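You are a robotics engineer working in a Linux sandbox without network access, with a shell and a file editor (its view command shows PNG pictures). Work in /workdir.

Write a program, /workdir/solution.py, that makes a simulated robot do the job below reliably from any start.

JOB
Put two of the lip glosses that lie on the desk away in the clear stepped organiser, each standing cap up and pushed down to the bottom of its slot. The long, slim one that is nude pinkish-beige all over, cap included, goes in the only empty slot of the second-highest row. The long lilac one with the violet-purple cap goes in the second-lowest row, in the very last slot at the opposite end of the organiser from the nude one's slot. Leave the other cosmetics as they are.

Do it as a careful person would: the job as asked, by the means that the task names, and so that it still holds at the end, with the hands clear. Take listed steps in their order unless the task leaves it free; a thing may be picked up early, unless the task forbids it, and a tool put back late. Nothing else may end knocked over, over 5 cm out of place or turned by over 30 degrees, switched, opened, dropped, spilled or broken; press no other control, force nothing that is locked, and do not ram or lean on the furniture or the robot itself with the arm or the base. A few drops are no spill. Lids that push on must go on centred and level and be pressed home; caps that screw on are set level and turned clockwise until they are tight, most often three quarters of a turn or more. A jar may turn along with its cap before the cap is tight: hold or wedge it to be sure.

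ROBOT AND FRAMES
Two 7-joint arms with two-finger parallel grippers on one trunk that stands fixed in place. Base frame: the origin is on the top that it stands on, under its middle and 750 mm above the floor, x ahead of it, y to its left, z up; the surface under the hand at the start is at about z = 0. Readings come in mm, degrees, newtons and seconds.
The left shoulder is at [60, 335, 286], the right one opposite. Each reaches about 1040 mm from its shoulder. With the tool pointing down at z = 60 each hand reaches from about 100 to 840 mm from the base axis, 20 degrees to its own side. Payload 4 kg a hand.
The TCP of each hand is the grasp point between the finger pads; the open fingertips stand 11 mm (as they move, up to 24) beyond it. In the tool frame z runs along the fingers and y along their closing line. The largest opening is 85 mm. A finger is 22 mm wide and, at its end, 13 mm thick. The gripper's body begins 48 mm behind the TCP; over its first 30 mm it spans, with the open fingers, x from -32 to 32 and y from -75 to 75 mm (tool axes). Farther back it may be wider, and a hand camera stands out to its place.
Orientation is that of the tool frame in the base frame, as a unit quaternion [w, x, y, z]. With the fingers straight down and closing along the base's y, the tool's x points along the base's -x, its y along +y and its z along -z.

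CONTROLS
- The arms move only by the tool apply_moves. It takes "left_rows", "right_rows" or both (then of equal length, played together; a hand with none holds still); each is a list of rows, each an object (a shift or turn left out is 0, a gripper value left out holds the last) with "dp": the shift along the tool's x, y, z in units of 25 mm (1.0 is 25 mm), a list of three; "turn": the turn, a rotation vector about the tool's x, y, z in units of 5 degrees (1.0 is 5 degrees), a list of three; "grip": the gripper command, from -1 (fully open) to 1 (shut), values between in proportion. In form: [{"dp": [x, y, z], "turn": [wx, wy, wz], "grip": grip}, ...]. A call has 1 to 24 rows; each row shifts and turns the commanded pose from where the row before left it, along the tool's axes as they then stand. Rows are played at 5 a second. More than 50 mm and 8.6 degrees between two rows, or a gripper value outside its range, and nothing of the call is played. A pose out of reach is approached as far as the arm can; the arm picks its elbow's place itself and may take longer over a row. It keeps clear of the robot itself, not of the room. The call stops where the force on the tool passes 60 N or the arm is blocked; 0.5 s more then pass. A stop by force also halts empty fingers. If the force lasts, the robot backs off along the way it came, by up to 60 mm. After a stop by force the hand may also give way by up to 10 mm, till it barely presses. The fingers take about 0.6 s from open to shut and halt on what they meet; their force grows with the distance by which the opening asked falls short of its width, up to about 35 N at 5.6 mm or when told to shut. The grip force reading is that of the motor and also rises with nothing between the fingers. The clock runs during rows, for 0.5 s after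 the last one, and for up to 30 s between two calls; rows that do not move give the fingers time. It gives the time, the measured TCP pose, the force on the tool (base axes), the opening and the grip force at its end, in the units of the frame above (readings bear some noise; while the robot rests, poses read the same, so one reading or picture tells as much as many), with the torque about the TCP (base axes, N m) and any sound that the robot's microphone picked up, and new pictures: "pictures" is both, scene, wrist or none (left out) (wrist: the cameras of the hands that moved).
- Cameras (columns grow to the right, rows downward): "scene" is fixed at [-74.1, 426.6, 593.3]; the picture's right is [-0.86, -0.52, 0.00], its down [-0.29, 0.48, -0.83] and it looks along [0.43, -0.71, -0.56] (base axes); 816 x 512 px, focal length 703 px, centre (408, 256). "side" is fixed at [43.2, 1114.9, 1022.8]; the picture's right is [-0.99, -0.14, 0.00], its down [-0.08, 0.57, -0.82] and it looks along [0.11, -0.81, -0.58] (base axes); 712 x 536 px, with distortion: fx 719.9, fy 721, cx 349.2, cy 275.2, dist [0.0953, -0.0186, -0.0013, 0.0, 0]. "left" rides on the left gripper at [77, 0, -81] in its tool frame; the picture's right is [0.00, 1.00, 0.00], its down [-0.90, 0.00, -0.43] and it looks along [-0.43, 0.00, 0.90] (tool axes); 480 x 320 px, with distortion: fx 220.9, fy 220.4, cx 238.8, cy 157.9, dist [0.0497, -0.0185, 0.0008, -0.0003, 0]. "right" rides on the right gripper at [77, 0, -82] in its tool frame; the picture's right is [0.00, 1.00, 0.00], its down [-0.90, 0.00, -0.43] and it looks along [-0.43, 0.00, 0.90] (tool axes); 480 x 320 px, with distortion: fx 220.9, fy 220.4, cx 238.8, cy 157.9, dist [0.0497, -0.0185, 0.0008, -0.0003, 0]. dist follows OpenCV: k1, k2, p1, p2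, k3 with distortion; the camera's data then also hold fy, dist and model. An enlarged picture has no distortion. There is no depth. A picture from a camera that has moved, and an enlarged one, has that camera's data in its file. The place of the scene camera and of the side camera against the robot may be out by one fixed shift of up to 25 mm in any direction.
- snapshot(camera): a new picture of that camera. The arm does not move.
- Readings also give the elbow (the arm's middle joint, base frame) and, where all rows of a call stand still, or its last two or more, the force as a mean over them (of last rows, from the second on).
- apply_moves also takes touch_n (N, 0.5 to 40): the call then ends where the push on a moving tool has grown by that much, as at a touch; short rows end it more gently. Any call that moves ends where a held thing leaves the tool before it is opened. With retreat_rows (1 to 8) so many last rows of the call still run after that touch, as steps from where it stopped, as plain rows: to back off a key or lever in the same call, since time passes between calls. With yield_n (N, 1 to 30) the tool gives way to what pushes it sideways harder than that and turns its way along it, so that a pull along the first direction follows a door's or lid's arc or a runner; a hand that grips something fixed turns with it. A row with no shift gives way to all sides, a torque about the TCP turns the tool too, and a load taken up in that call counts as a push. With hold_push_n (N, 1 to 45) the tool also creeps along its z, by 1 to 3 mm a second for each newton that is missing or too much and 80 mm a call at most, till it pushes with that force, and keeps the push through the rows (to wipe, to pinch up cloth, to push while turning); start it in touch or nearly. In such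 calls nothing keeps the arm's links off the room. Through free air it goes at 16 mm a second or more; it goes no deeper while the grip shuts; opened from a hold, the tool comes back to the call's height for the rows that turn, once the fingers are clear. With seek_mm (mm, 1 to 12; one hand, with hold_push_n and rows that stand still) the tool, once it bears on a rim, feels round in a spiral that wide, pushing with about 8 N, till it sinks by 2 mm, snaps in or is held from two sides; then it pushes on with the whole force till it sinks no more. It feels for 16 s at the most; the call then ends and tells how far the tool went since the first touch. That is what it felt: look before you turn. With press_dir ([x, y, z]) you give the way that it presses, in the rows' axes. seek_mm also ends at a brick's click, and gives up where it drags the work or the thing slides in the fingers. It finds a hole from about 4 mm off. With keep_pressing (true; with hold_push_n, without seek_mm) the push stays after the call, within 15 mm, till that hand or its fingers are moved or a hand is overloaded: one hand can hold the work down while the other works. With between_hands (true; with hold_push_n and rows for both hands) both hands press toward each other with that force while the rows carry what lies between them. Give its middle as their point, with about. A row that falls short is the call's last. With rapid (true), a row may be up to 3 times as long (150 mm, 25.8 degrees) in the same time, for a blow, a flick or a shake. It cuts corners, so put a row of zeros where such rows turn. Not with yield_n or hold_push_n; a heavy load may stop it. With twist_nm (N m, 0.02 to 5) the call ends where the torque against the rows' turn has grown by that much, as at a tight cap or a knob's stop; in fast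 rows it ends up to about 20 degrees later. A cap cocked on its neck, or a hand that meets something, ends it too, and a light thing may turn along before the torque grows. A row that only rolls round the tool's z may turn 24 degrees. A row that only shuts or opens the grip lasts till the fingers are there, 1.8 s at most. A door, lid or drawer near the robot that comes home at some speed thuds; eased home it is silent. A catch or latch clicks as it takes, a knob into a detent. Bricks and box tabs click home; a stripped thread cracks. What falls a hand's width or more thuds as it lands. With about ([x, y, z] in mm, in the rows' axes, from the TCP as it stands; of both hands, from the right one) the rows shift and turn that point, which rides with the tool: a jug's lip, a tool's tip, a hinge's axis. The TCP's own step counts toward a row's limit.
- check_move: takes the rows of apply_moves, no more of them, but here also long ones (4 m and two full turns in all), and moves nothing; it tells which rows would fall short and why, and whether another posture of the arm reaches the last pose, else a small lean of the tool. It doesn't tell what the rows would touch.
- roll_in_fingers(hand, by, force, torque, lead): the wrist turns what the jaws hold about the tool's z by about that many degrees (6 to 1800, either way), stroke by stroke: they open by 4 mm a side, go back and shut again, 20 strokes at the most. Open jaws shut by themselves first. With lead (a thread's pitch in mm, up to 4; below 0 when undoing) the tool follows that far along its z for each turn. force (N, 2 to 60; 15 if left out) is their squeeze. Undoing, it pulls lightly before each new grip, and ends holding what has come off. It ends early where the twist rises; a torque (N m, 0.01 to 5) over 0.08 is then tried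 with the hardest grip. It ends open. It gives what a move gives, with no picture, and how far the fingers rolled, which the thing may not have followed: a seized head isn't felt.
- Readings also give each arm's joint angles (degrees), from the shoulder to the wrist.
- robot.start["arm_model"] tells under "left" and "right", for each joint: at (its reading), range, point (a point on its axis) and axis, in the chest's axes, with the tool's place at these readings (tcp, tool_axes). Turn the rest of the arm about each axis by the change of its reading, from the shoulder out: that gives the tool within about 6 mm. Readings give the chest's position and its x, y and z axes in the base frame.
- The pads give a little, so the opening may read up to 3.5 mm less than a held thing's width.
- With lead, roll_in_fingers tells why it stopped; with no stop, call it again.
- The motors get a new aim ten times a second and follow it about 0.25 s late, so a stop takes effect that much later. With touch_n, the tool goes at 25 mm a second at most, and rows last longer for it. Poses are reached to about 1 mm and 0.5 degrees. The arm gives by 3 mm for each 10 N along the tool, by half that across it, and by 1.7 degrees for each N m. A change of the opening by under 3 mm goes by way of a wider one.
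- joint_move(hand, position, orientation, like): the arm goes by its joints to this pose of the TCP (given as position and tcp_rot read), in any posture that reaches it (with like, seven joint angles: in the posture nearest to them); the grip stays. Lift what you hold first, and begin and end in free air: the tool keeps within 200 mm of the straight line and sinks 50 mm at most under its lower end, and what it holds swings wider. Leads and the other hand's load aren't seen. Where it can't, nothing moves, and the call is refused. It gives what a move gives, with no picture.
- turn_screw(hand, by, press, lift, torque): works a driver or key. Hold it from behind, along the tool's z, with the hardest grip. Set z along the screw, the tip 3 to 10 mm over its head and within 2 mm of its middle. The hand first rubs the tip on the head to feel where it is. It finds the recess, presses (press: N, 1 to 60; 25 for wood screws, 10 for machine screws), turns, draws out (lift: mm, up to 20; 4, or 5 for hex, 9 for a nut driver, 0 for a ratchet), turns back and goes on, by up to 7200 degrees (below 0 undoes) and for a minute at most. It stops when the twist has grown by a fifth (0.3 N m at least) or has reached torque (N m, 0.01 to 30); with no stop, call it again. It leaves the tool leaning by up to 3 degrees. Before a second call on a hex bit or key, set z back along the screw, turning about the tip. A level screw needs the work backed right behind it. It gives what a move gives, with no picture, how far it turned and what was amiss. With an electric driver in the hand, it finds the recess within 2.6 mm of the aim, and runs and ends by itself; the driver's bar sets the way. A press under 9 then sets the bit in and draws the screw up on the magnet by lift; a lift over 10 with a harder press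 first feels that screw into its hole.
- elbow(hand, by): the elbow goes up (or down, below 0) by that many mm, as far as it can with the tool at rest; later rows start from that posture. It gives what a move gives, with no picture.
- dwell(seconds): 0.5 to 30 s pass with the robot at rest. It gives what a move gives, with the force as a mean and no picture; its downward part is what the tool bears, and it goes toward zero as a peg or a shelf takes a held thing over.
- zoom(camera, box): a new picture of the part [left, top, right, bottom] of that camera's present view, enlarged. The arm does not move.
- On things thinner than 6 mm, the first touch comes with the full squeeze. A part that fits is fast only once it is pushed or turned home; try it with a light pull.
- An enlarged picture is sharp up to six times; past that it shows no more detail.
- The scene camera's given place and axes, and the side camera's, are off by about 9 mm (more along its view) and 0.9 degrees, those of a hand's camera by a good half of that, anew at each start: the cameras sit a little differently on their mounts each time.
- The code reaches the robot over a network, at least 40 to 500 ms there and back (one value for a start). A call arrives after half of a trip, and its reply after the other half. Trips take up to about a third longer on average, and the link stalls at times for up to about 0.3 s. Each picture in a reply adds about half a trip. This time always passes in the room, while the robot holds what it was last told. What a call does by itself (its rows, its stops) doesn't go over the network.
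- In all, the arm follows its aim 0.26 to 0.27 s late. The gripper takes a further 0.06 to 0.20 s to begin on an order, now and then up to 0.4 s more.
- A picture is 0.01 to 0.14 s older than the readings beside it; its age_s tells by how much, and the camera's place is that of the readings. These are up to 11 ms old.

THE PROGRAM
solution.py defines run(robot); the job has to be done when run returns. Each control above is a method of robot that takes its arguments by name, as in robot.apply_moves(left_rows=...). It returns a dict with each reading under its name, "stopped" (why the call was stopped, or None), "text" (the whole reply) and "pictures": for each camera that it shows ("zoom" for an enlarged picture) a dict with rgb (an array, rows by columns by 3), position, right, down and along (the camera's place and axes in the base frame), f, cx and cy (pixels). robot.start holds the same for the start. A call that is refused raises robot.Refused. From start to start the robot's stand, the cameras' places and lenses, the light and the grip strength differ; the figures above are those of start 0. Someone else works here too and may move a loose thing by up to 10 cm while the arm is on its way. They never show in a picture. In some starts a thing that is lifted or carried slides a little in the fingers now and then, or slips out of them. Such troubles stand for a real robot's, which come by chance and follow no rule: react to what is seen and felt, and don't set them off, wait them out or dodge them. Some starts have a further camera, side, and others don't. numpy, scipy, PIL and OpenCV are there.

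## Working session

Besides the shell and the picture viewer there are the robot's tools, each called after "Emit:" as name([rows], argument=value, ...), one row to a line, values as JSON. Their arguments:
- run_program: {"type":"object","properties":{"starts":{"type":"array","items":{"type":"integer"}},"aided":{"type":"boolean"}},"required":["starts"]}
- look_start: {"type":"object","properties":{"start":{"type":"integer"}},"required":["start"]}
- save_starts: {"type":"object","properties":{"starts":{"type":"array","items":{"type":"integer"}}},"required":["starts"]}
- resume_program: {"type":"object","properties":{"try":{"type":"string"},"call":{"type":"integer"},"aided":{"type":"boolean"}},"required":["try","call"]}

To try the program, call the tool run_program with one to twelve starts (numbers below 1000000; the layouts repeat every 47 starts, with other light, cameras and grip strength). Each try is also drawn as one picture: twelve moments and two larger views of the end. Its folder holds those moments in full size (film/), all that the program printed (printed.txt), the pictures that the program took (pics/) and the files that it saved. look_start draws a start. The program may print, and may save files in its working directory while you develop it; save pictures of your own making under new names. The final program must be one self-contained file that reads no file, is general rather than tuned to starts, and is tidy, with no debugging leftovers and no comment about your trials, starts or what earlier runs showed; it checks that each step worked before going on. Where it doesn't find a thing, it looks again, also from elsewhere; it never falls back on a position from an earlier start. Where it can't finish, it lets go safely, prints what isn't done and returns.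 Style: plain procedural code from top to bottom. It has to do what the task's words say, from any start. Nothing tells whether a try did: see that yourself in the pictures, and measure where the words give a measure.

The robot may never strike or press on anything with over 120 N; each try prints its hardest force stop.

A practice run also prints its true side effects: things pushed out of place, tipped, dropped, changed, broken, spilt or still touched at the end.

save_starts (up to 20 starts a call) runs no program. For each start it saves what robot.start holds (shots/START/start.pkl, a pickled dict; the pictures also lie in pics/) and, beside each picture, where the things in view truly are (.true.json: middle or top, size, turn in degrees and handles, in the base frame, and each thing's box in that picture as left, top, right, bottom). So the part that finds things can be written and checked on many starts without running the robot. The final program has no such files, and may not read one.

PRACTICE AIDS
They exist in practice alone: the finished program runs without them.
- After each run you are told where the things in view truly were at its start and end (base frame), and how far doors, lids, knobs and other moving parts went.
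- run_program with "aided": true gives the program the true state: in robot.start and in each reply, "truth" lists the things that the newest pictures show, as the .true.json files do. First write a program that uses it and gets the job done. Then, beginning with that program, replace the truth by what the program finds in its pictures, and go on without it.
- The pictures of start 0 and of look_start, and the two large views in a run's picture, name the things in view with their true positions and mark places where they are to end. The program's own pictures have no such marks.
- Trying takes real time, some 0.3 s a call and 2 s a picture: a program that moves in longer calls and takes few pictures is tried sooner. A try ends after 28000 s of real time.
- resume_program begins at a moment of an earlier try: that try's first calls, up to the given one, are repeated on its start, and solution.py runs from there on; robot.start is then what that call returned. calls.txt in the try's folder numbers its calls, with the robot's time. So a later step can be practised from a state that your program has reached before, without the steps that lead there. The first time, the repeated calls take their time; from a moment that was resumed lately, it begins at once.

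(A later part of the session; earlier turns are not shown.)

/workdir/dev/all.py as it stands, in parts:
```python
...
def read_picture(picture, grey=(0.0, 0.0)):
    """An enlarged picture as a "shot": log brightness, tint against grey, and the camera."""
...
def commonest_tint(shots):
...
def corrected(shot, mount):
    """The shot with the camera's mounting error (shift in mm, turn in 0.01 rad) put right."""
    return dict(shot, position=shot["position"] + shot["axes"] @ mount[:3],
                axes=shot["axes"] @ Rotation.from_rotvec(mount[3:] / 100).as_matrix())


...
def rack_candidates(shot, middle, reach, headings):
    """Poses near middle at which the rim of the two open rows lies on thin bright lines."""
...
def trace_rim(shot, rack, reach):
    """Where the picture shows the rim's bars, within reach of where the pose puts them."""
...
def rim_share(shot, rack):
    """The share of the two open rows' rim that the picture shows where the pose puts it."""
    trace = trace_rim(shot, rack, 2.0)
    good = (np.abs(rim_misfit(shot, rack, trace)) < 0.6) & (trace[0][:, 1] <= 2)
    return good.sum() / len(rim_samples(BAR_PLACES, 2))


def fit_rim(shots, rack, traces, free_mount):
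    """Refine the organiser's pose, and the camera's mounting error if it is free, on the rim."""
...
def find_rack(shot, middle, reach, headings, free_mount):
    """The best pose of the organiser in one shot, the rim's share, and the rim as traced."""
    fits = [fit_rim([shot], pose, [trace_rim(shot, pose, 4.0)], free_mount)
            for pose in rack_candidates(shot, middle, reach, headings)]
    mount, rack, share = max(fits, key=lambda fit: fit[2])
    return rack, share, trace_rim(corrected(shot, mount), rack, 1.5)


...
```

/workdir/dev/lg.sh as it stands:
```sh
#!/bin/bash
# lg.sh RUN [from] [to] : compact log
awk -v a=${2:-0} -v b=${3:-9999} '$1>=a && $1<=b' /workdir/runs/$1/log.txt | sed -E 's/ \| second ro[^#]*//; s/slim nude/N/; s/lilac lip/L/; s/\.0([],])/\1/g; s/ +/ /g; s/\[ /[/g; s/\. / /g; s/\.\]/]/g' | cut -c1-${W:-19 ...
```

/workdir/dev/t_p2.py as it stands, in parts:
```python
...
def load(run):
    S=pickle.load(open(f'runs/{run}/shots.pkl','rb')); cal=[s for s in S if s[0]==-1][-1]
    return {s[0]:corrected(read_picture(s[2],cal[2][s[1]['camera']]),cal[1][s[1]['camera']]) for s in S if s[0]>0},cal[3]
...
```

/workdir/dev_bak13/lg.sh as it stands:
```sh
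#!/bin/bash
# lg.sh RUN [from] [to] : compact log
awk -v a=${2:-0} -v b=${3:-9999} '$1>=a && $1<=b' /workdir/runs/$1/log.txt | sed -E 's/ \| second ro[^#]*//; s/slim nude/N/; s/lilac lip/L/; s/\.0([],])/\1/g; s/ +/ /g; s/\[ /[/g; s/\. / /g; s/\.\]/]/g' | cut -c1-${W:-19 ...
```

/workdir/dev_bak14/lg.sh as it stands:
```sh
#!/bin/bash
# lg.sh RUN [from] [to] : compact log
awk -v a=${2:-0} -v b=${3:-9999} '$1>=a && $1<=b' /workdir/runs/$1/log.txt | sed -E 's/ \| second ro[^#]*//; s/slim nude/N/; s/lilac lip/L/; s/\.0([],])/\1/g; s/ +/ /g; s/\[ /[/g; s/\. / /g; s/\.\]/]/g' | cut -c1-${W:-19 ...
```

```bash
cd /workdir; cat dev/p2_rack.py; cat dev/debug.py; cat dev/t_l.py; W=200 dev/lg.sh 018_start48 0 60
```

```text
# ---------------------------------------------------------------- the organiser
# Its pose, "rack", is x, y and the heading from its low side to its high side.

BAR_PLACES = (0.2, 0.4, 0.6, 0.8)


def rim_point(rack, column, row):
    """Points of the rim, counted in slots from the low left corner."""
    column, row = np.broadcast_arrays(np.asarray(column, float), np.asarray(row, float))
    return (np.array([rack[0], rack[1], 0.0])
            + (column[..., None] - COLUMNS / 2) * PITCH * level(rack[2] - 90)
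            + (row[..., None] - ROWS / 2) * PITCH * level(rack[2])
            + np.interp(row, range(ROWS + 1), RIM_Z)[..., None] * UP)


def slot_floor(rack, column, row):
    return np.append(rim_point(rack, column + 0.5, row + 0.5)[:2], FLOOR_Z[row])


def in_rack_axes(rack, points):
    """Distances from the organiser's middle: along its rows, and toward its high side."""
    offset = points - np.array([rack[0], rack[1], 0.0])
    return offset @ level(rack[2] - 90), offset @ level(rack[2])


def rim_samples(fractions, rows):
    """Places on the rim's bars of the lowest rows: column, row, and 1 on a bar along a row."""
    return np.array([(c, r + k, 0) for c in range(COLUMNS + 1) for r in range(rows) for k in fractions]
                    + [(c + k, r, 1) for c in range(COLUMNS) for r in range(rows + 1) for k in fractions])


def rack_candidates(shot, middle, reach, headings):
    """Poses near middle at which the rim of the two open rows lies on thin bright lines."""
    step, border = 1.5, 66
    span = np.array(reach) + border * step
    bars = rim_samples((0.25, 0.5, 0.75), 2)
    smooth = cv2.GaussianBlur(shot["light"], (0, 0), shot["f"] / 500)
    curvature = {}
    for row in np.unique(bars[:, 1]):
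        grid = floor_grid((middle[0] - span[0], middle[0] + span[0]),
                          (middle[1] - span[1], middle[1] + span[1]), step,
                          np.interp(row, range(ROWS + 1), RIM_Z))
        light = sample(smooth, project(shot, grid))
        curvature[row] = [np.nan_to_num(gaussian_filter(light, 1.0, order=order))
                          for order in ((2, 0), (1, 1), (0, 2))]
    size = np.array(grid.shape[:2]) - 2 * border
    best, best_heading = np.zeros(size), np.zeros(size)
    for angle in headings:
        c, s = level(angle)[:2]
        offsets = np.round(rim_point((0, 0, angle), bars[:, 0], bars[:, 1])[:, :2] / step).astype(int) + border
        score = np.zeros(size, np.float32)
        for row, (xx, xy, yy) in curvature.items():
            along_heading = c * c * xx + 2 * c * s * xy + s * s * yy
            along_rows = xx + yy - along_heading
            across, along = (along_heading, along_rows) if row % 1 == 0 else (along_rows, along_heading)
            line = np.clip(-across - np.abs(along), 0, 0.015)
            for i, j in offsets[bars[:, 1] == row]:
                score += line[i:i + size[0], j:j + size[1]]
        best_heading[score > best] = angle
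        best = np.maximum(best, score)
    poses = []
    for _ in range(4):
        i, j = np.unravel_index(best.argmax(), best.shape)
        poses.append(np.append(grid[i + border, j + border, :2], best_heading[i, j]))
        best[max(i - 8, 0):i + 9, max(j - 8, 0):j + 9] = 0
    return poses


def trace_rim(shot, rack, reach):
    """Where the picture shows the rim's bars, within reach of where the pose puts them."""
    bars = rim_samples(BAR_PLACES, ROWS)
    points = rim_point(rack, bars[:, 0], bars[:, 1])
    pixels = project(shot, points)
    ahead = rim_point(rack, bars[:, 0] + 0.01 * bars[:, 2], bars[:, 1] + 0.01 * (1 - bars[:, 2]))
    along = unit(project(shot, ahead) - pixels)
    across = along[:, ::-1] * (1, -1)
    scale = shot["f"] / np.linalg.norm(points - shot["position"], axis=1)
    offsets = np.arange(-reach - 1.6, reach + 1.61, 0.1)
    profile = np.mean([sample(shot["light"], pixels[:, None] + scale[:, None, None]
                              * (offsets[:, None] * across[:, None] + k * along[:, None]))
                       for k in (-1.6, -0.8, 0.0, 0.8, 1.6)], axis=0)
    profile = gaussian_filter1d(profile, 3.5, axis=1, mode="nearest")
    ridge = np.nan_to_num(profile[:, 16:-16] - np.maximum(profile[:, :-32], profile[:, 32:]))
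    seen = ridge.max(axis=1) > 0.05
    found = pixels + across * (offsets[16:-16][ridge.argmax(axis=1)] * scale)[:, None]
    return bars[seen], found[seen], (across / scale[:, None])[seen]


def rim_misfit(shot, rack, trace):
    bars, found, across = trace
    return ((project(shot, rim_point(rack, bars[:, 0], bars[:, 1])) - found) * across).sum(axis=1)


def rim_share(shot, rack):
    """The share of the two open rows' rim that the picture shows where the pose puts it."""
    trace = trace_rim(shot, rack, 2.0)
    good = (np.abs(rim_misfit(shot, rack, trace)) < 0.6) & (trace[0][:, 1] <= 2)
    return good.sum() / len(rim_samples(BAR_PLACES, 2))


def fit_rim(shots, rack, traces, free_mount):
    """Refine the organiser's pose, and the camera's mounting error if it is free, on the rim."""
    stiffness = np.array([0.05] * 3 + [0.5] * 3) if free_mount else np.full(6, 100.0)
    x = np.concatenate([np.zeros(6), rack])

    def misfit(x):
        return np.concatenate([rim_misfit(corrected(shot, x[:6]), x[6:], trace)
                               for shot, trace in zip(shots, traces)] + [x[:6] * stiffness, (x[6:] - rack) / 100])

    for reach in (4.0, 2.5, 1.5, 1.5):
        x = least_squares(misfit, x, loss="soft_l1" if reach > 3 else "cauchy", f_scale=reach / 6, max_nfev=30).x
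        traces = [trace_rim(corrected(shot, x[:6]), x[6:], reach) for shot in shots]
    return x[:6], x[6:], min(rim_share(corrected(shot, x[:6]), x[6:]) for shot in shots)


def find_rack(shot, middle, reach, headings, free_mount):
    """The best pose of the organiser in one shot, the rim's share, and the rim as traced."""
    fits = [fit_rim([shot], pose, [trace_rim(shot, pose, 4.0)], free_mount)
            for pose in rack_candidates(shot, middle, reach, headings)]
    mount, rack, share = max(fits, key=lambda fit: fit[2])
    return rack, share, trace_rim(corrected(shot, mount), rack, 1.5)


def slot_colour(shots, rack, column, row):
    """How coloured the middle of a slot looks in the least hidden view; near 0 when empty."""
    around = np.array([[0, 0, 0], [3, 0, 0], [-3, 0, 0], [0, 3, 0], [0, -3, 0]])
    points = slot_floor(rack, column, row) + np.arange(8, 50, 2)[:, None, None] * UP + around
    return min(np.nan_to_num(np.linalg.norm(sample(shot["tint"], project(shot, points)), axis=2), nan=1.0).mean()
               for shot in shots)




# ======== development wrapper (not part of the final program)
import pickle as _pk, time as _tm, traceback as _tb
np.set_printoptions(precision=1, suppress=True, linewidth=200)
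_LOG = open('log.txt', 'w'); _S = dict(depth=0, truth=None, t=0, n=0, now=None); _SHOTS = []
def _say(*a): print(f"{_S['n']:3d} {_S['t']:6.1f}", ' ' * _S['depth'], *a, file=_LOG, flush=True)
def _truth():
    t = _S['truth']
    if t is None: return ''
    t = t if isinstance(t, list) else t['things']
    return ' | '.join(f"{x['name'][:9]} {x.get('centre', x.get('top'))} y{x['yaw']} t{x.get('tilt', '')}" for x in t
                      if x['name'] in ('slim nude lip gloss', 'lilac lip gloss', 'second row first slot'))
class _Robot:
    def __init__(s, r): s.r = r; s.start = r.start; s.Refused = r.Refused
    def __getattr__(s, name):
        def f(**k):
            out = getattr(s.r, name)(**k); _S['n'] += 1
            _S['t'] = out.get('time', _S['t']); _S['truth'] = out.get('truth', _S['truth'])
            if name == 'zoom': _SHOTS.append((_S['n'], k, out['pictures']['zoom'], _S['now'], _S['truth']))
            if name == 'apply_moves':
                h = 'left' if 'left_rows' in k else 'right'; _S['now'] = {a: b for a, b in out.items() if a != 'pictures'}
                extra = [l for l in out['text'].split('\n') if not l.startswith(('time', 'left_', 'right_', 'chest', 'truth', 'left joints', 'right joints'))]
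                _say('.', h[0], len(k[h + '_rows']), np.array(out[h + '_position']), 'w', out[h + '_gripper_width'], 'F', np.array(out[h + '_ft_force']),
                     'q', np.array(out[h + '_joint angles']).round().astype(int), '#', _truth(), '##', ' '.join(extra)[:260])
            if name == 'joint_move': _say('JOINT_MOVE', np.round(out[k['hand'] + '_joint angles']))
            return out
        return f
def _short(v):
    if isinstance(v, dict): return v.get('name', 'shot')
    if isinstance(v, (tuple, list)): return '(' + ', '.join(_short(x) for x in v[:8]) + ')'
    if isinstance(v, np.ndarray): return (np.array2string(v, precision=3 if np.abs(v).max() <= 1 else 1) if 0 < v.size <= 6 else 'arr')
    if isinstance(v, (float, np.floating)): return f'{v:.2f}'
    return '' if isinstance(v, SimpleNamespace) or callable(v) else str(v)
def _wrap(name):
    g = globals()[name]
    def f(*a, **k):
        t = _tm.process_time(); _S['depth'] += 1
        try: out = g(*a, **k)
        except Setback as e:
            _S['depth'] -= 1; _say('!', name, 'SETBACK', e); raise
        _S['depth'] -= 1
        if name == 'calibrate': _SHOTS.append((-1, dict(a[0].mount), dict(a[0].grey), a[0].rack))
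        _say('>', name, '=', _short(out), f'[{_tm.process_time() - t:.1f}s]', *(['rack', _short(a[0].rack), 'mount', _short(a[0].mount['left']), _short(a[0].mount['right']), a[0].grey] if name == 'calibrate' else []),
             *(['rack', _short(a[0].rack)] if name == 'follow_rack' else []), *([_short(list(a[0].held.values()))] if name in ('measure_held', 'pick_up') else []))
        return out
    globals()[name] = f
for _n in WRAP: 
    if _n in globals(): _wrap(_n)
_run = run
def run(robot):
    _S['truth'] = robot.start.get('truth')
    try: _run(_Robot(robot))
    except Exception: _say(_tb.format_exc()); print(_tb.format_exc()[-600:])
    _pk.dump(_SHOTS, open('shots.pkl', 'wb'))
import pickle,sys,re,os
exec(open('dev/all.py').read())
np.set_printoptions(precision=2,suppress=True,linewidth=200)
def load(run):
    S=pickle.load(open(f'runs/{run}/shots.pkl','rb')); cal=[s for s in S if s[0]==-1][-1]
    return {s[0]:(corrected(read_picture(s[2],cal[2][s[1]['camera']]),cal[1][s[1]['camera']]),s[4]) for s in S if s[0]>0},cal[3]
def pairs(run):
    S,rack=load(run); ks=sorted(S)
    for m in re.finditer(r'(\d+) +[\d.]+ +> view_lying = \(\(shot, shot\), \[([^]]*)\], \[([^]]*)\]',open(f'runs/{run}/log.txt').read()):
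        k=int(m[1]); foot=np.array(m[2].split(),float); axis=unit(np.array(m[3].split(),float))
        t=S[k][1]; t=t if isinstance(t,list) else t['things']
        T={x['name']:x for x in t}
        best=min(((np.linalg.norm(foot+50*axis-np.array(T[n]['centre'])),g,T[n]) for n,g in (('slim nude lip gloss',NUDE),('lilac lip gloss',LILAC)) if n in T),key=lambda a:a[0])
        yield k,[S[ks[ks.index(k)-1]][0],S[k][0]],best[1],best[2],foot,axis
if __name__=='__main__':
    for k,sh,g,T,foot,axis in pairs('010_start7'):
        if g is LILAC: break
    print(T,[s['position'] for s in sh])
    c=lying_candidates(sh[1],g,(170,360),(0,200))[0]; print(c)
    for w in (0.05,5):
        f,a,s,m=fit_gloss(sh,g,c[0]-57*c[1],c[1],lambda f,a:w*(ends_of(g,f,a)[:,2]-g['radii'][::2]),11.0); print(f,a,s,m)
        st=np.arange(23,93,4.)
        for shot in sh:
            at,px,pp=trace_middle(shot,g,f,a,st,4.0); print(((project(shot,f+at[:,None]*a)-px)*pp).sum(1))
        for shot,at,px,pp,sg in trace_marks(sh,g,f,a,np.array([0,62.5,96]),11): print(at,(project(shot,mark_point(shot,g,f,a,at))-px)@pp,sg)
 1 2.9  r 9 [389.5 -398.1 299 ] w 85.2 F [-0.2 0.2 -0.9] q [-69 15 -70 101 15 74 175] # N [364, 126, 7] y-83.0 t90 | L [266, 95, 8] y-6.0 t89## 
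 2 5.4  l 8 [364.1 58.7 303.4] w 85.2 F [1.3 1 -0.7] q [-2 39 -71 79 23 92 114] # N [364, 126, 7] y-83.0 t90 | L [266, 95, 8] y-6.0 t89## 
 5 12.0  l 4 [346 32.5 215.5] w 85.2 F [-0.2 -0.3 0.1] q [3 37 -67 97 33 72 102] # N [364, 126, 7] y-83.0 t90 | L [266, 95, 8] y-6.0 t89## 
 7 16.4  l 15 [349.4 8.3 222.9] w 85.2 F [0.2 0.1 0.2] q [14 21 -46 106 23 51 31] # N [364, 126, 7] y-83.0 t90 | L [266, 95, 8] y-6.0 t89## 
 9 21.7  l 19 [383.8 96.7 220.3] w 85.2 F [0.3 0.7 0.1] q [-23 50 -82 98 30 71 135] # N [364, 126, 7] y-83.0 t90 | L [266, 95, 8] y-6.0 t89## 
 11 24.5  l 7 [365.3 152.6 224.6] w 85.2 F [-0.8 0 0 ] q [-16 48 -71 90 24 90 122] # N [364, 126, 7] y-83.0 t90 | L [266, 95, 8] y-6.0 t89## 
 12 24.5 > calibrate = (shot, shot, shot, shot) [2.8s] rack [388.4 36.2 0.6] mount [3.1 3 4.2 -1.6 -0.2 -0.4] [0 0 0 0 0 0] {'left': array([-0 , 0.1], dtype=float32), 'right': (0, 0)}
 13 30.4  l 8 [389.3 401.2 299 ] w 85.2 F [0.3 0.4 -0.3] q [-72 36 -97 101 35 85 150] # N [364, 126, 7] y-83.0 t90 | L [266, 95, 8] y-6.0 t89## 
 14 33.8  r 13 [351.2 33.8 218.9] w 85.2 F [0.6 -0.8 0.2] q [18 37 -54 87 28 72 104] # N [364, 126, 7] y-83.0 t90 | L [266, 95, 8] y-6.0 t89## 
 16 38.3  r 15 [354.1 59.4 220.5] w 85.2 F [-0.6 -0.1 -0.3] q [32 25 -32 96 21 53 29] # N [364, 126, 7] y-83.0 t90 | L [266, 95, 8] y-6.0 t89## 
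 18 43.6  r 19 [390 -28.1 221.8] w 85.2 F [-0.5 -0.7 -0.2] q [-10 46 -70 90 22 68 138] # N [364, 126, 7] y-83.0 t90 | L [266, 95, 8] y-6.0 t89## 
 20 46.5  r 7 [374.2 -83.7 224.3] w 85.2 F [-0.7 0.6 0 ] q [-2 46 -59 82 18 88 123] # N [364, 126, 7] y-83.0 t90 | L [266, 95, 8] y-6.0 t89## 
 21 46.5 > calibrate = None [1.3s] rack [388.4 36.2 0.6] mount [3.1 3 4.2 -1.6 -0.2 -0.4] [0 0 0 0 0 0] {'left': array([-0 , 0.1], dtype=float32), 'right': (0, 0)}
 22 51.4  l 15 [372.8 -5.4 295.5] w 82.9 F [-2.9 30.1 -5.8] q [8 41 -67 73 27 91 109] # N [364, 126, 7] y-83.0 t90 | L [266, 95, 8] y-6.0 t89## left hand out of reach, approached as far as the arm can
 22 51.4 ! find_slots SETBACK the left hand fell short of its aim
 23 54.6  l 12 [393.3 385.1 314.3] w 85.2 F [1 0.3 0.1] q [-70 32 -96 99 34 86 151] # N [364, 126, 7] y-83.0 t90 | L [266, 95, 8] y-6.0 t89## 
 24 57.5  r 10 [389.3 -400.9 299.2] w 85.2 F [0.6 -0.8 1.1] q [-74 26 -88 101 27 79 161] # N [364, 126, 7] y-83.0 t90 | L [266, 95, 8] y-6.0 t89## 
```

```bash
cd /workdir; W=220 dev/lg.sh 018_start44 110 152
```

```text
110 222.2 > fit_gloss = ([321.6 274.6 6.6], [1 0.03 -0 ], 1.00, 3) [0.1s]
111 224.8  l 9 [376 276.6 49.1] w 19.7 F [-0.1 -0.3 0.2] q [0 30 -13 129 17 22 -28] # N [364, 276, 7] y-88.0 t90 | L [266, 45, 8] y-6.0 t89## 
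112 226.4  l 5 [376 275.4 37.7] w 19.7 F [0.6 -0.8 0.6] q [2 32 -11 130 18 20 -30] # N [364, 276, 7] y-88.0 t90 | L [266, 45, 8] y-6.0 t89## 
113 228.4  l 6 [376.3 277 25 ] w 19.7 F [-0.1 0.1 0.3] q [2 34 -10 130 19 17 -30] # N [364, 276, 7] y-88.0 t90 | L [266, 45, 8] y-6.0 t89## 
114 229.8  l 2 [376.2 277.1 24.8] w 13.2 F [0.1 -0.3 -0.4] q [2 34 -10 130 19 17 -30] # N [364, 277, 7] y-88.0 t90 | L [266, 45, 8] y-6.0 t89## 
115 231.4  l 5 [376.6 277.2 60 ] w 13.2 F [-0.1 -0.3 0.2] q [-2 29 -15 128 18 24 -29] # N [365, 277, 42] y-89.0 t90 | L [266, 45, 8] y-6.0 t89## 
115 231.4 > pick_up = None [0.1s] (([-55.4 0 18.5], [1 0 -0.002]))
115 231.4 > take_from_desk = None [3.5s]
116 236.2  l 21 [380.2 283.2 120.8] w 13.2 F [0.1 -0.1 0.2] q [-73 68 -77 121 29 45 75] # N [380, 279, 99] y-179.0 t45 | L [266, 45, 8] y-6.0 t89## 
117 239.8  r 15 [380 118.8 258.5] w 85.2 F [0.5 -1.4 0.7] q [-8 39 -67 106 11 22 128] # N [380, 279, 99] y-179.0 t45 | L [266, 45, 8] y-6.0 t89## 
118 241.0  r 1 [381 118.2 259.1] w 29.6 F [0.4 0.4 0.4] q [-8 39 -67 106 11 22 128] # N [380, 279, 99] y-179.0 t45 | L [266, 45, 8] y-6.0 t89## 
119 242.6  r 5 [381.3 177 203.5] w 29.6 F [-0.4 -0.5 -0.1] q [7 44 -56 104 14 14 125] # N [380, 279, 99] y-179.0 t45 | L [266, 45, 8] y-6.0 t89## 
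121 242.6 > fit_gloss = ([379 307.2 71.2], [0.005 -0.706 0.708], 0.82, 4.81) [0.1s]
121 242.6 > measure_held = None [0.2s] (([-51.9 1 18 ], [1 -0.002 0.004]))
122 245.1  r 5 [379.5 198.6 181.5] w 29.6 F [0.8 0.6 1.3] q [12 46 -51 103 15 11 123] # N [380, 279, 99] y-179.0 t45 | L [266, 45, 8] y-6.0 t89## 
123 246.1  r 2 [379.6 198.2 179.3] w 29.6 F [0.3 0.3 0 ] q [12 46 -52 103 15 10 123] # N [380, 279, 99] y-179.0 t45 | L [266, 45, 8] y-6.0 t89## 
124 248.7  r 10 [379.7 215.5 163 ] w 29.6 F [-0.5 -0.5 0.4] q [16 48 -49 101 16 9 123] # N [380, 279, 99] y-179.0 t45 | L [266, 45, 8] y-6.0 t89## 
125 250.1  r 2 [379.7 215.4 163 ] w 13.2 F [-0.2 -0.8 -0.1] q [15 48 -49 101 16 9 123] # N [380, 279, 99] y-179.0 t45 | L [266, 45, 8] y-6.0 t89## 
126 251.3  l 1 [380.1 283.3 120.7] w 28.5 F [-0.3 0.3 0.2] q [-73 68 -77 121 29 44 75] # N [380, 279, 99] y-179.0 t44 | L [266, 45, 8] y-6.0 t89## 
127 253.5  l 8 [378.9 368.3 205 ] w 28.5 F [-0.1 -0.9 0.3] q [-84 64 -87 108 21 67 82] # N [380, 279, 99] y-179.0 t44 | L [266, 45, 8] y-6.0 t89## 
127 253.5 > pass_over = None [0.2s]
128 255.9  r 9 [360.4 128 196.6] w 13.5 F [-1.1 0.1 -0.8] q [41 40 -29 74 19 70 110] # N [362, 116, 104] y-179.0 t10 | L [266, 45, 8] y-6.0 t89## 
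129 255.9 > follow_rack = True [0.1s] rack [387.7 -14.7 0.7]
130 265.1  r 10 [363.3 -80.7 199.1] w 13.5 F [-0.1 0.2 0 ] q [14 22 -33 105 14 57 127] # N [365, -94, 107] y-179.0 t11 | L [266, 45, 8] y-6.0 t89## 
131 265.1 > follow_rack = True [0.0s] rack [387.6 -14.9 0.7]
132 267.6  l 9 [362.4 76.5 213.9] w 28.5 F [1.2 1.2 -0.7] q [-55 83 -82 132 17 14 76] # N [365, -94, 106] y-179.0 t10 | L [266, 45, 8] y-6.0 t89## 
133 268.8  l 1 [362.5 76.5 213.8] w 85.4 F [0.3 -0.3 0.6] q [-55 83 -82 132 17 14 76] # N [365, -94, 106] y-179.0 t10 | L [266, 45, 8] y-6.0 t89## 
135 268.8 > fit_gloss = ([364.3 -81.2 68.3], [-0.014 -0.001 1 ], 0.43, 1.63) [0.1s]
137 268.8 > best_shown = ([366.3 -80.8 80 ], [-0.07 0.001 0.998]) [0.0s]
137 268.8 > fit_gloss = ([363.9 -81.5 87 ], [-0.013 -0 1 ], 0.48, 1) [0.0s]
137 268.8 > measure_held = None [0.4s] (([-0.7 -0.7 112 ], [0.014 -0.002 -1 ]))
138 272.2  r 10 [401.3 -78.6 178.7] w 13.5 F [-0.2 -1.1 0.6] q [15 28 -30 100 16 57 129] # N [402, -92, 86] y-179.0 t11 | L [266, 45, 8] y-6.0 t89## 
139 273.2  r 2 [402.3 -78.2 180.9] w 13.5 F [0.4 -0.6 1 ] q [14 27 -31 100 16 57 130] # N [403, -91, 88] y-179.0 t11 | L [266, 45, 8] y-6.0 t89## 
140 276.4  r 13 [400.5 -78.5 145.9] w 13.5 F [-0.3 -1 0.6] q [16 30 -30 103 18 52 128] # N [401, -92, 53] y-179.0 t10 | L [266, 45, 8] y-6.0 t89## 
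141 278.0  r 5 [402 -78.5 135 ] w 13.5 F [0.2 0.1 0.8] q [16 31 -29 104 19 50 127] # N [403, -91, 42] y-179.0 t10 | L [266, 45, 8] y-6.0 t89## stopped in row 5 (right hand): the force on the tool changed by as much as wa
142 279.0  r 1 [402 -78.5 135 ] w 20.5 F [0 -0.1 -0.2] q [16 31 -29 104 19 50 127] # N [403, -91, 42] y-179.0 t10 | L [266, 45, 8] y-6.0 t89## 
142 279.0 > stand_in_slot = None [0.5s]
143 280.8  r 6 [403.1 -78.7 184.3] w 20.5 F [-0.4 -0.2 -0.7] q [14 27 -31 100 16 58 130] # N [403, -91, 42] y-179.0 t10 | L [266, 45, 8] y-6.0 t89## 
144 281.8  r 2 [402 -78.4 211.3] w 20.5 F [-0.3 0.6 0.6] q [13 25 -32 98 14 62 131] # N [403, -91, 42] y-179.0 t10 | L [266, 45, 8] y-6.0 t89## 
145 287.2  l 24 [389.5 399.7 300 ] w 85.4 F [-0.2 -0.7 0.1] q [-66 51 -111 101 47 99 134] # N [403, -91, 42] y-179.0 t10 | L [266, 45, 8] y-6.0 t89## 
146 288.0  l 1 [390.1 400.4 299.9] w 85.4 F [0.5 0.2 -0.1] q [-66 51 -111 101 47 99 134] # N [403, -91, 42] y-179.0 t10 | L [266, 45, 8] y-6.0 t89## 
147 290.0  r 3 [372.8 -16.8 209.8] w 20.5 F [0.9 0.2 0.6] q [20 32 -34 89 11 70 126] # N [403, -91, 42] y-179.0 t10 | L [266, 45, 8] y-6.0 t89## 
148 290.0 > follow_rack = True [1.2s] rack [389.1 -5.1 0.7]
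149 293.4  r 1 [372.1 -15.6 210 ] w 84.8 F [-0.4 1 0 ] q [20 32 -34 89 11 70 126] # N [403, -91, 42] y-179.0 t10 | L [266, 45, 8] y-6.0 t89## 
150 295.8  r 9 [305.3 -44.6 209.8] w 85.4 F [0.2 0.3 0 ] q [21 10 -39 121 25 39 128] # N [403, -91, 42] y-179.0 t10 | L [266, 45, 8] y-6.0 t89## 
152 298.8  r 11 [304 31.7 211.2] w 84.9 F [-0.1 -0.1 -0.4] q [49 26 -27 98 32 65 67] # N [403, -91, 42] y-179.0 t10 | L [266, 45, 8] y-6.0 t89## 
```

```bash
cd /workdir; cat dev/p3_gloss.py; cat dev/show.py; python3 dev/show.py 018_start44 134 135 136 137
```

```text
# ---------------------------------------------------------------- the glosses
# A gloss's pose is the middle of its foot and the unit axis from there to the cap.

def radius_at(gloss, along):
    return np.interp(along, (0, gloss["seam"], gloss["length"]), gloss["radii"])


def ends_of(gloss, foot, axis):
    return np.array([foot, foot + gloss["length"] * axis])


def likeness(shot, gloss):
    """Per pixel, 0 to 1: how near its tint is to the gloss's, or to a somewhat deeper one."""
    if gloss["name"] not in shot:
        tint = np.float32(gloss["tint"])
        nearest = np.clip(shot["tint"] @ tint / (tint @ tint), 1.0, 1.4)[..., None] * tint
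        shot[gloss["name"]] = np.exp(-((shot["tint"] - nearest) ** 2).sum(axis=2) / (2 * 0.085 ** 2))
    return shot[gloss["name"]]


def lying_candidates(shot, gloss, x_range, y_range):
    """Bars of the gloss's colour and size on the desk, best first: middle and direction."""
    step, radius = 1.5, gloss["radii"][1]
    half = (gloss["length"] - gloss["coloured_from"]) / 2
    grid = floor_grid(x_range, y_range, step, radius)
    like = np.nan_to_num(sample(cv2.blur(likeness(shot, gloss), (2, 2), anchor=(0, 0)), project(shot, grid) - 0.5))
    offsets = floor_grid((-75, 76), (-75, 76), step, 0.0)
    best, best_heading = np.zeros(like.shape), np.zeros(like.shape)
    for angle in range(0, 180, 4):
        along, across = np.abs(offsets @ level(angle)), np.abs(offsets @ level(angle + 90))
        inside = (along < half) & (across < 0.7 * radius)
        beside = (along < half) & (across > radius + 3) & (across < radius + 8)
        beyond = (along > half + 2) & (along < half + 12) & (across < 0.7 * radius)
        kernel = inside / inside.sum() - 0.8 * beside / beside.sum() - 0.2 * beyond / beyond.sum()
        score = cv2.filter2D(like, -1, kernel.astype(np.float32), borderType=cv2.BORDER_CONSTANT)
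        best_heading[score > best] = angle
        best = np.maximum(best, score)
    found = []
    while best.max() > 0.3 and len(found) < 3:
        i, j = np.unravel_index(best.argmax(), best.shape)
        found.append((grid[i, j], level(best_heading[i, j])))
        best[np.linalg.norm(grid - grid[i, j], axis=2) < half] = 0
    return found


def upright_candidates(shot, gloss, feet):
    """Of a grid of places on the desk, those under an upright bar of the gloss's colour, best first."""
    like, across = cv2.blur(likeness(shot, gloss), (3, 3)), unit(np.cross(UP, feet - shot["position"]))
    heights, beside = np.arange(gloss["coloured_from"] + 4, gloss["length"], 6.0), gloss["radii"][1] + 5

    def shown(heights, aside=0.0):
        return np.mean([np.nan_to_num(sample(like, project(shot, feet + height * UP + aside * across)))
                        for height in heights], axis=0)

    score = (shown(heights) - 0.4 * (shown(heights, beside) + shown(heights, -beside))
             - 0.3 * shown((-20, -12, gloss["length"] + 12, gloss["length"] + 20)))
    found = []
    while score.max() > 0.35 and len(found) < 3:
        found.append(feet[np.unravel_index(score.argmax(), score.shape)])
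        score[np.linalg.norm(feet - found[-1], axis=2) < 40] = 0
    return found


def facing(shot, foot, axis):
    """Unit vectors square to the axis: toward the camera, and across the view."""
    offset = shot["position"] - foot
    toward = unit(offset - (offset @ axis) * axis)
    return toward, np.cross(axis, toward)


def trace_middle(shot, gloss, foot, axis, stations, reach):
    """The gloss's middle line in the picture: stations seen, their pixels, mm per pixel across."""
    across = facing(shot, foot, axis)[1]
    offsets = np.arange(-reach - 16, reach + 16.01, 0.2)
    centres = foot + stations[:, None] * axis
    points = centres[:, None] + offsets[:, None] * across
    like, light = (np.mean([sample(image, project(shot, points + k * axis)) for k in (-1.5, 0, 1.5)], axis=0)
                   for image in (likeness(shot, gloss), shot["light"]))
    like = np.nan_to_num(like)
    edge = np.abs(np.nan_to_num(gaussian_filter1d(light, 1.5, axis=1, order=1))) * 5
    shifts = np.flatnonzero(np.abs(offsets) <= reach)
    seen, found = [], []
    for n, radius in enumerate(radius_at(gloss, stations)):
        r = int(round(radius / 0.2))
        total = np.concatenate([[0], np.cumsum(like[n])])
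        inside = (total[shifts + r + 1] - total[shifts - r]) / (2 * r + 1)
        around = (total[shifts + r + 16] - total[shifts - r - 15] - inside * (2 * r + 1)) / 30
        sides = np.minimum(edge[n, shifts - r], 0.3) + np.minimum(edge[n, shifts + r], 0.3)
        best = (inside - 0.7 * around + 0.25 * sides).argmax()
        if inside[best] - 0.7 * around[best] > 0.25:
            seen.append(n)
            found.append(points[n, shifts[best]])
    if not seen:
        return stations[:0], np.zeros((0, 2)), np.zeros((0, 2))
    pixels = project(shot, np.array(found))
    normal = unit(project(shot, np.array(found) + axis) - pixels)[:, ::-1] * (1, -1)
    per_mm = ((project(shot, np.array(found) + across) - pixels) * normal).sum(axis=1)
    return stations[seen], pixels, normal / per_mm[:, None]


def mark_point(shot, gloss, foot, axis, station):
    """The point of the seam, or of an end's outline, that the camera sees at this station."""
    outward = (station == gloss["length"]) * 1.0 - (station == 0)
    middle = foot + station * axis
    face_seen = outward * (shot["position"] - middle) @ axis > 0
    return middle + (-1 if face_seen else 1) * radius_at(gloss, station) * facing(shot, foot, axis)[0]


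def mark_strength(shot, gloss, foot, axis, station, shifts):
    """For each shift along the axis, how clearly the seam or an end shows there; 1 is clear."""
    point = mark_point(shot, gloss, foot, axis, station)
    pixel_size = 1 / np.linalg.norm(project(shot, point + axis) - project(shot, point))
    band = np.arange(-2.5, 2.6, 0.5)[:, None] * facing(shot, foot, axis)[1]
    like = likeness(shot, gloss)

    def profile(image, offset):
        values = sample(image, project(shot, point + (shifts + offset)[:, None, None] * axis + band))
        return gaussian_filter1d(values.mean(axis=1), 2.0, mode="nearest")

    gap = max(1.5, 3 * pixel_size)
    if station == gloss["seam"]:
        before, after = (profile(shot["light"], offset) - profile(shot["light"], 0) for offset in (-gap, gap))
        line = np.maximum(np.minimum(before, after), np.minimum(-before, -after))
        return np.nan_to_num(line / 0.1 * (np.minimum(profile(like, -gap), profile(like, gap)) > 0.25))
    steps = [profile(like, -k * gap) - profile(like, k * gap) for k in (0.3, 0.8, 1.5, 2.2)]
    return np.nan_to_num(np.mean(steps, axis=0) / 0.6 * np.sign(station - gloss["seam"]))


def trace_marks(shots, gloss, foot, axis, stations, reach):
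    """The seam and ends that agree on one shift: shot, station, pixel, mm per pixel, strength."""
    shifts = np.arange(-reach, reach + 0.01, 0.1)
    pairs = list(product(shots, stations))
    strengths = np.array([mark_strength(shot, gloss, foot, axis, station, shifts) for shot, station in pairs])
    agreement = gaussian_filter1d(maximum_filter1d(strengths.clip(0, 1), 15).sum(axis=0), 5.0, mode="nearest")
    strengths *= np.abs(shifts - shifts[agreement.argmax()]) < 2.0
    marks = []
    for (shot, station), strength in zip(pairs, strengths):
        if strength.max() > 0.4:
            point = mark_point(shot, gloss, foot, axis, station) + shifts[strength.argmax()] * axis
            step = project(shot, point + axis) - project(shot, point)
            marks.append((shot, station, project(shot, point), step / (step @ step), min(strength.max(), 1)))
    return marks


def fit_gloss(shots, gloss, foot, axis, expect, reach, hidden=(-1, -1)):
    """Fit a pose to the shots, leaving out a hidden stretch of the gloss.

    expect(foot, axis) gives the misfits of what is known beforehand. Returns foot, axis,
    the share of the body that is seen as fitted, and how many of its marks are seen.
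    """
    stations = np.arange(gloss["coloured_from"] + 5, gloss["length"] - 3, 4.0)
    mark_stations = np.array([gloss["coloured_from"], gloss["seam"], gloss["length"]])
    stations, mark_stations = (at[(at < hidden[0]) | (at > hidden[1])] for at in (stations, mark_stations))
    first_foot, first_axis = foot, axis
    sideways = np.array(facing(shots[0], foot, axis))

    def pose(x):
        return first_foot + x[:3], unit(first_axis + x[3:] @ sideways / 100)

    def misfits(x):
        foot, axis = pose(x)
        lines = [((project(shot, foot + at[:, None] * axis) - pixels) * per_pixel).sum(axis=1)
                 for shot, (at, pixels, per_pixel) in zip(shots, middles)]
        slides = [(strength, (project(shot, mark_point(shot, gloss, foot, axis, at)) - pixel) @ per_pixel)
                  for shot, at, pixel, per_pixel, strength in marks]
        slide = sum(strength * offset for strength, offset in slides) if marks else x[:3] @ first_axis
        return np.concatenate(lines), np.concatenate([[slide], expect(foot, axis), x / 30])

    def all_misfits(x):
        lines, others = misfits(x)
        return np.concatenate([lines / (1 + (lines / softness) ** 2) ** 0.35, others])

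    x, marks = np.zeros(5), []
    for stage, width in enumerate((reach, 4.0, 2.0)):
        softness = width / 3
        middles = [trace_middle(shot, gloss, *pose(x), stations, width) for shot in shots]
        if stage > 0:
            marks = trace_marks(shots, gloss, *pose(x), mark_stations, reach)
        x = least_squares(all_misfits, x, max_nfev=40).x
    share = (np.abs(misfits(x)[0]) < 1.0).sum() / (len(stations) * len(shots))
    return *pose(x), share, sum(mark[4] for mark in marks)


def fit_loose(shots, gloss, middle, direction):
    """The pose of a gloss on the desk or on other things, its cap's end told by the marks; or None."""
    def heights(foot, axis):
        return ends_of(gloss, foot, axis)[:, 2] - gloss["radii"][::2]

    to_middle = (gloss["length"] + gloss["coloured_from"]) / 2
    fits = [fit_gloss(shots, gloss, middle - to_middle * axis, axis, lambda *pose: heights(*pose) / 20, 11.0)
            for axis in (direction, -direction)]
    worse, better = sorted(fits, key=lambda fit: fit[3])
    if better[2] < 0.6 or better[3] < max(worse[3] + 0.5, 2.6):
        return None
    if heights(*better[:2]).max() < 8:
        better = fit_gloss(shots, gloss, *better[:2], lambda *pose: 5 * heights(*pose), 5.0)
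    return better[:2]


def best_shown(shots, gloss, feet, axes):
    """Of many poses, the foot and axis of the one that the gloss's colour covers best in every shot."""
    stations = np.arange(gloss["coloured_from"] + 2, gloss["length"] + 12, 4.0)
    points = feet[:, None] + stations[:, None] * axes[:, None]
    weights = np.where(stations < gloss["length"], 1.0, -1.0)
    scores = [np.nan_to_num(sample(cv2.GaussianBlur(likeness(shot, gloss), (0, 0), 3), project(shot, points))) @ weights
              for shot in shots]
    best = np.prod(np.maximum(scores, 0), axis=0).argmax()
    return feet[best], axes[best]


def fit_in_slot(shots, gloss, rack, slots):
    """The pose of the gloss if it stands or leans in one of these slots, else None."""
    leans = floor_grid((-0.6, 0.61), (-0.6, 0.61), 0.06, 1.0).reshape(-1, 3)
    axes = np.tile(unit(leans), (len(slots), 1))
    feet = np.repeat([slot_floor(rack, *slot) for slot in slots], len(leans), axis=0) + 14 * (UP - axes)
    points = feet[:, None] + np.arange(30, gloss["length"] - 3, 5.0)[:, None] * axes[:, None]
    like = [np.nan_to_num(sample(cv2.GaussianBlur(likeness(shot, gloss), (0, 0), 4), project(shot, points)))
            for shot in shots]
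    best = np.min(like, axis=0).mean(axis=1).argmax()
    foot, axis, share, marks = fit_gloss(shots, gloss, feet[best], axes[best],
                                         lambda foot, axis: (foot - feet[best]) / 10, 10.0, (0, 20))
    return (foot, axis) if share > 0.55 and marks > 1.2 and np.linalg.norm(foot - feet[best]) < 16 else None
import sys,pickle,numpy as np
from PIL import Image, ImageDraw
run=sys.argv[1]; ns=[int(a) for a in sys.argv[2:]]
S={s[0]:s for s in pickle.load(open(f'/workdir/runs/{run}/shots.pkl','rb'))}
if not ns: print(list(S)); sys.exit()
c=min(len(ns),3 if len(ns)!=4 else 2); W=Image.new('RGB',(480*c,320*((len(ns)+c-1)//c)))
for i,n in enumerate(ns):
    a=S[n][2]['rgb'].astype(float); a=(a*min(2.5,220/np.percentile(a,98))).clip(0,255).astype(np.uint8)
    im=Image.fromarray(a); ImageDraw.Draw(im).text((3,3),f"{n} {S[n][1]['camera']} f={S[n][2]['f']:.0f}",fill=(255,255,0)); W.paste(im,(i%c*480,i//c*320))
W.save('/workdir/pics/m.png')
```

View /workdir/pics/m.png

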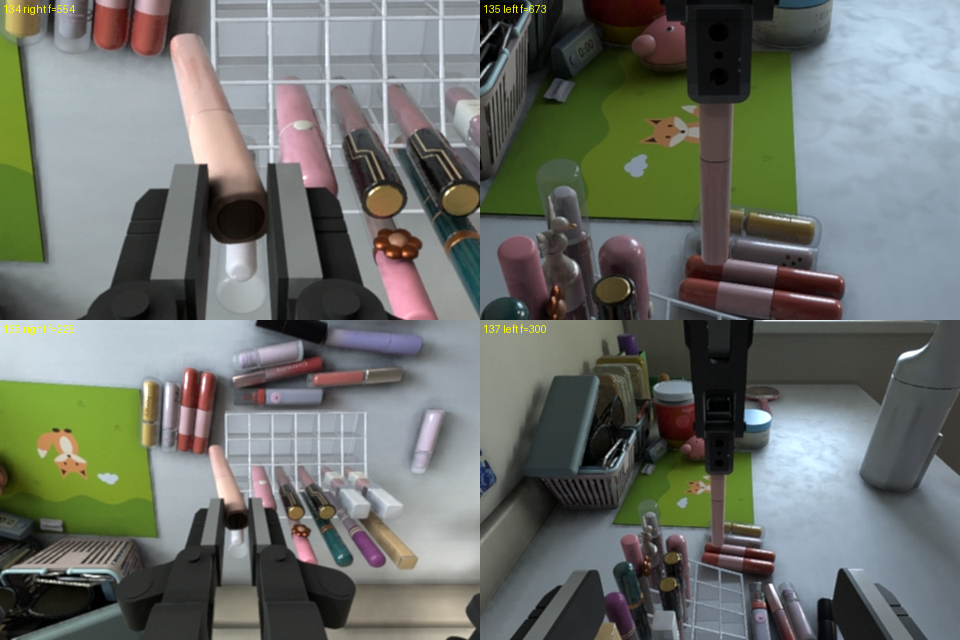

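```bash
cd /workdir; python3 dev/show.py 018_start48 15 17 19 21; cat > dev/t_c.py <<'E'
import pickle,sys
exec(open('dev/all.py').read())
np.set_printoptions(precision=2,suppress=True,linewidth=200)
run=sys.argv[1]; ns=[int(a) for a in sys.argv[2:]]
S=pickle.load(open(f'runs/{run}/shots.pkl','rb')); cal=[s for s in S if s[0]==-1][0]; rack=cal[3]
P={s[0]:s[2] for s in S if s[0]>0}; pictures=[P[n] for n in ns]
grey = commonest_tint([read_picture(picture) for picture in pictures]); shots = [read_picture(picture, grey) for picture in pictures]
F=[find_rack(shot, rack, (45, 45), rack[2] + np.arange(-6, 7, 2), True) for shot in shots]
for f in F: print(f[0],f[1],len(f[2][0]))
mount,r,share=fit_rim(shots,rack,[f[2] for f in F],True); print(mount,r,share,[rim_share(corrected(s,mount),r) for s in shots])
E
python3 dev/t_c.py 018_start48 15 17 19 21;  python3 dev/t_c.py 018_start48 6 8 10 12; cat runs/018_start48/printed.txt | tail
```

```text
[416.85  41.21   0.96] 0.828125 144
[391.94  38.26   1.  ] 1.0 178
[410.09  51.61   1.25] 0.765625 126
[386.34  39.16   0.99] 1.0 166
[ 15.2  -18.36 -20.82  -3.55  -0.69  20.01] [403.64  47.43 -10.49] 0.1171875 [np.float64(0.1171875), np.float64(0.875), np.float64(0.2578125), np.float64(0.46875)]
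[380.94  32.27   0.46] 1.0 189
[389.95  30.88   0.38] 1.0 183
[384.29  34.69   0.47] 1.0 179
[383.66  32.71   0.43] 0.9609375 151
[ 3.14  3.01  4.23 -1.65 -0.22 -0.36] [388.36  36.15   0.59] 0.9609375 [np.float64(1.0), np.float64(1.0), np.float64(1.0), np.float64(0.9609375)]
Not done: neither gloss is put away; the left hand fell short of its aim.
The left hand is not parked: the left hand fell short of its aim
```

View /workdir/pics/m.png

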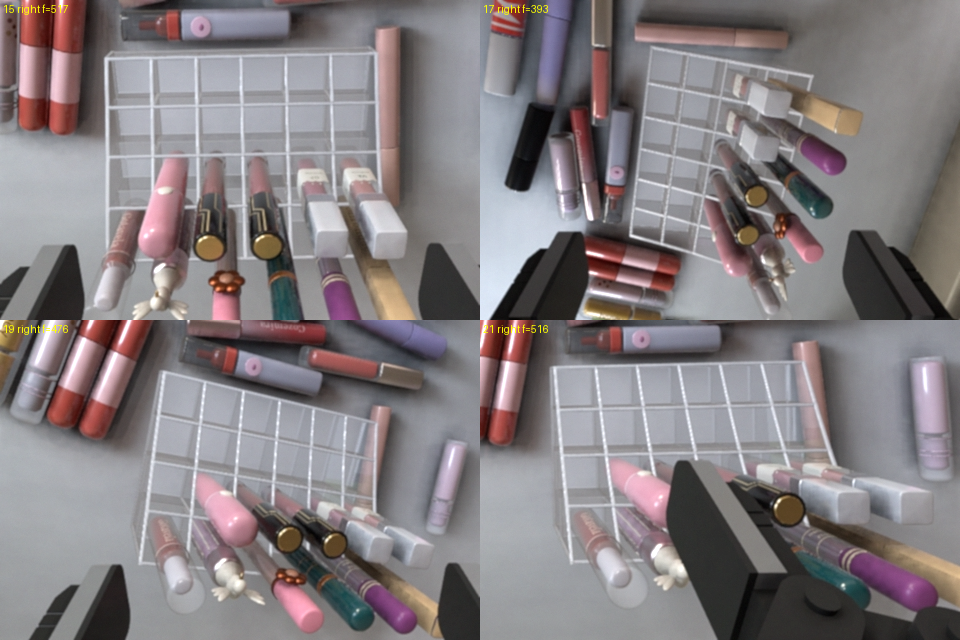

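```bash
cd /workdir; cat >> dev/t_c.py <<'E'
for shot in shots:
    print()
    for pose in rack_candidates(shot, rack, (45,45), rack[2] + np.arange(-6, 7, 2)):
        print(pose, fit_rim([shot], pose, [trace_rim(shot, pose, 4.0)], True))
E
python3 dev/t_c.py 018_start48 15 17 19 21
```

```text
[416.85  41.21   0.96] 0.828125 144
[391.94  38.26   1.  ] 1.0 178
[410.09  51.61   1.25] 0.765625 126
[386.34  39.16   0.99] 1.0 166
[ 15.2  -18.36 -20.82  -3.55  -0.69  20.01] [403.64  47.43 -10.49] 0.1171875 [np.float64(0.1171875), np.float64(0.875), np.float64(0.2578125), np.float64(0.46875)]

[416.86  40.65   0.59] (array([-0.  ,  0.99, -3.11,  0.38,  0.2 ,  0.08]), array([416.85,  41.21,   0.96]), np.float64(0.828125))
[416.86  66.15   0.59] (array([-0.02,  0.95, -2.94,  0.17,  0.21,  0.08]), array([417.03,  67.05,   0.96]), np.float64(0.6953125))
[418.36  15.15   0.59] (array([ 0.01,  0.99, -2.93,  0.29,  0.22,  0.08]), array([417.57,  15.45,   0.99]), np.float64(0.703125))
[431.86  40.65   0.59] (array([ 0.03,  1.69, -3.71,  6.37, -0.17, -0.06]), array([414.83,  40.56,   1.15]), np.float64(0.390625))

[421.36  34.65   0.59] (array([ 0.06, -0.17, -0.3 , -2.3 , -0.06, -0.04]), array([422.02,  27.53,   1.01]), np.float64(0.734375))
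[421.36   9.15   0.59] (array([-0.1 , -0.56,  0.66, -2.67, -0.21, -0.09]), array([422.02,   0.92,   1.06]), np.float64(0.6015625))
[421.36  60.15   0.59] (array([ 0.12, -0.02, -0.62, -2.05,  0.04, -0.01]), array([421.82,  54.03,   0.98]), np.float64(0.6328125))
[394.36  42.15   0.59] (array([  0.34,   0.33, -17.9 ,   0.15,  -0.24,  -0.05]), array([391.94,  38.26,   1.  ]), np.float64(1.0))

[413.86  45.15   0.59] (array([-0.7 , -0.21,  1.17,  0.65,  2.42,  0.13]), array([410.09,  51.61,   1.25]), np.float64(0.765625))
[413.86  19.65   0.59] (array([-0.9 , -0.37,  1.75,  0.51,  2.84,  0.13]), array([410.73,  26.94,   1.28]), np.float64(0.6796875))
[413.86  70.65   0.59] (array([-1.04, -0.31,  2.15,  1.28,  2.94,  0.1 ]), array([407.22,  78.26,   1.43]), np.float64(0.6171875))
[413.86  -7.35  -1.41] (array([-0.62, -0.26,  0.89,  0.09,  2.4 ,  0.06]), array([412.79,   0.29,   1.2 ]), np.float64(0.5703125))

[412.36  13.65   0.59] (array([-0.26,  0.07, -0.68,  0.39,  2.29,  0.01]), array([410.68,  20.49,   0.85]), np.float64(0.6640625))
[410.86  37.65   0.59] (array([-0.27,  0.07, -1.32,  0.73,  1.75,  0.  ]), array([409.25,  44.75,   0.87]), np.float64(0.7734375))
[385.36   7.65   0.59] (array([ -0.23,  -0.06, -18.07,  -0.24,  -0.22,   0.  ]), array([386.91,  13.62,   0.98]), np.float64(0.84375))
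[385.36  31.65   0.59] (array([ -0.28,  -0.03, -18.18,  -0.19,  -0.31,   0.  ]), array([386.34,  39.16,   0.99]), np.float64(1.0))
```

```bash
cd /workdir; python3 - <<'E'
import glob,pickle,numpy as np,re,os
np.set_printoptions(precision=1,suppress=True,linewidth=200)
M={}
for d in sorted(glob.glob('runs/*_start*')):
    if not os.path.exists(d+'/shots.pkl'): continue
    try: S=pickle.load(open(d+'/shots.pkl','rb'))
    except Exception as e: continue
    c=[s for s in S if s[0]==-1]
    if c and len(c[-1])==4: M[int(d.split('start')[1])]=(d,c[-1][1])
A=np.array([m[h] for d,m in M.values() for h in ('left','right')])
print(len(M),A.std(0),np.abs(A).max(0)); print(np.sort(A[:,2]))
E
nproc
```

```text
52 [3.2 3.5 5.9 0.6 0.6 0.6] [11.2  8.  13.8  1.6  1.8  1.8]
[-13.4 -11.8 -11.2  -9.8  -9.2  -9.1  -9.   -8.1  -7.6  -7.6  -7.2  -7.2  -7.2  -7.2  -6.7  -6.4  -6.4  -6.3  -6.   -5.7  -5.6  -5.2  -4.8  -4.5  -4.5  -4.   -4.   -3.8  -2.8  -2.8  -2.6  -2.6  -2.5
  -2.1  -1.9  -1.8  -1.8  -1.7  -1.5  -1.5  -1.1  -1.   -1.   -0.9  -0.6  -0.5  -0.3  -0.2  -0.2  -0.1   0.    0.2   0.6   1.    1.1   1.3   1.4   1.4   1.4   1.5   2.    2.1   2.2   2.6   2.8   3.
   3.1   3.1   3.2   3.2   3.5   3.5   4.1   4.2   4.6   5.1   5.3   5.3   5.4   5.5   5.5   5.6   6.    6.    6.2   6.3   6.5   7.    7.    7.2   7.6   7.7   8.1   8.6   8.6   8.6   8.7   9.1   9.2
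   9.8   9.9  10.6  10.9  13.8]
2
```

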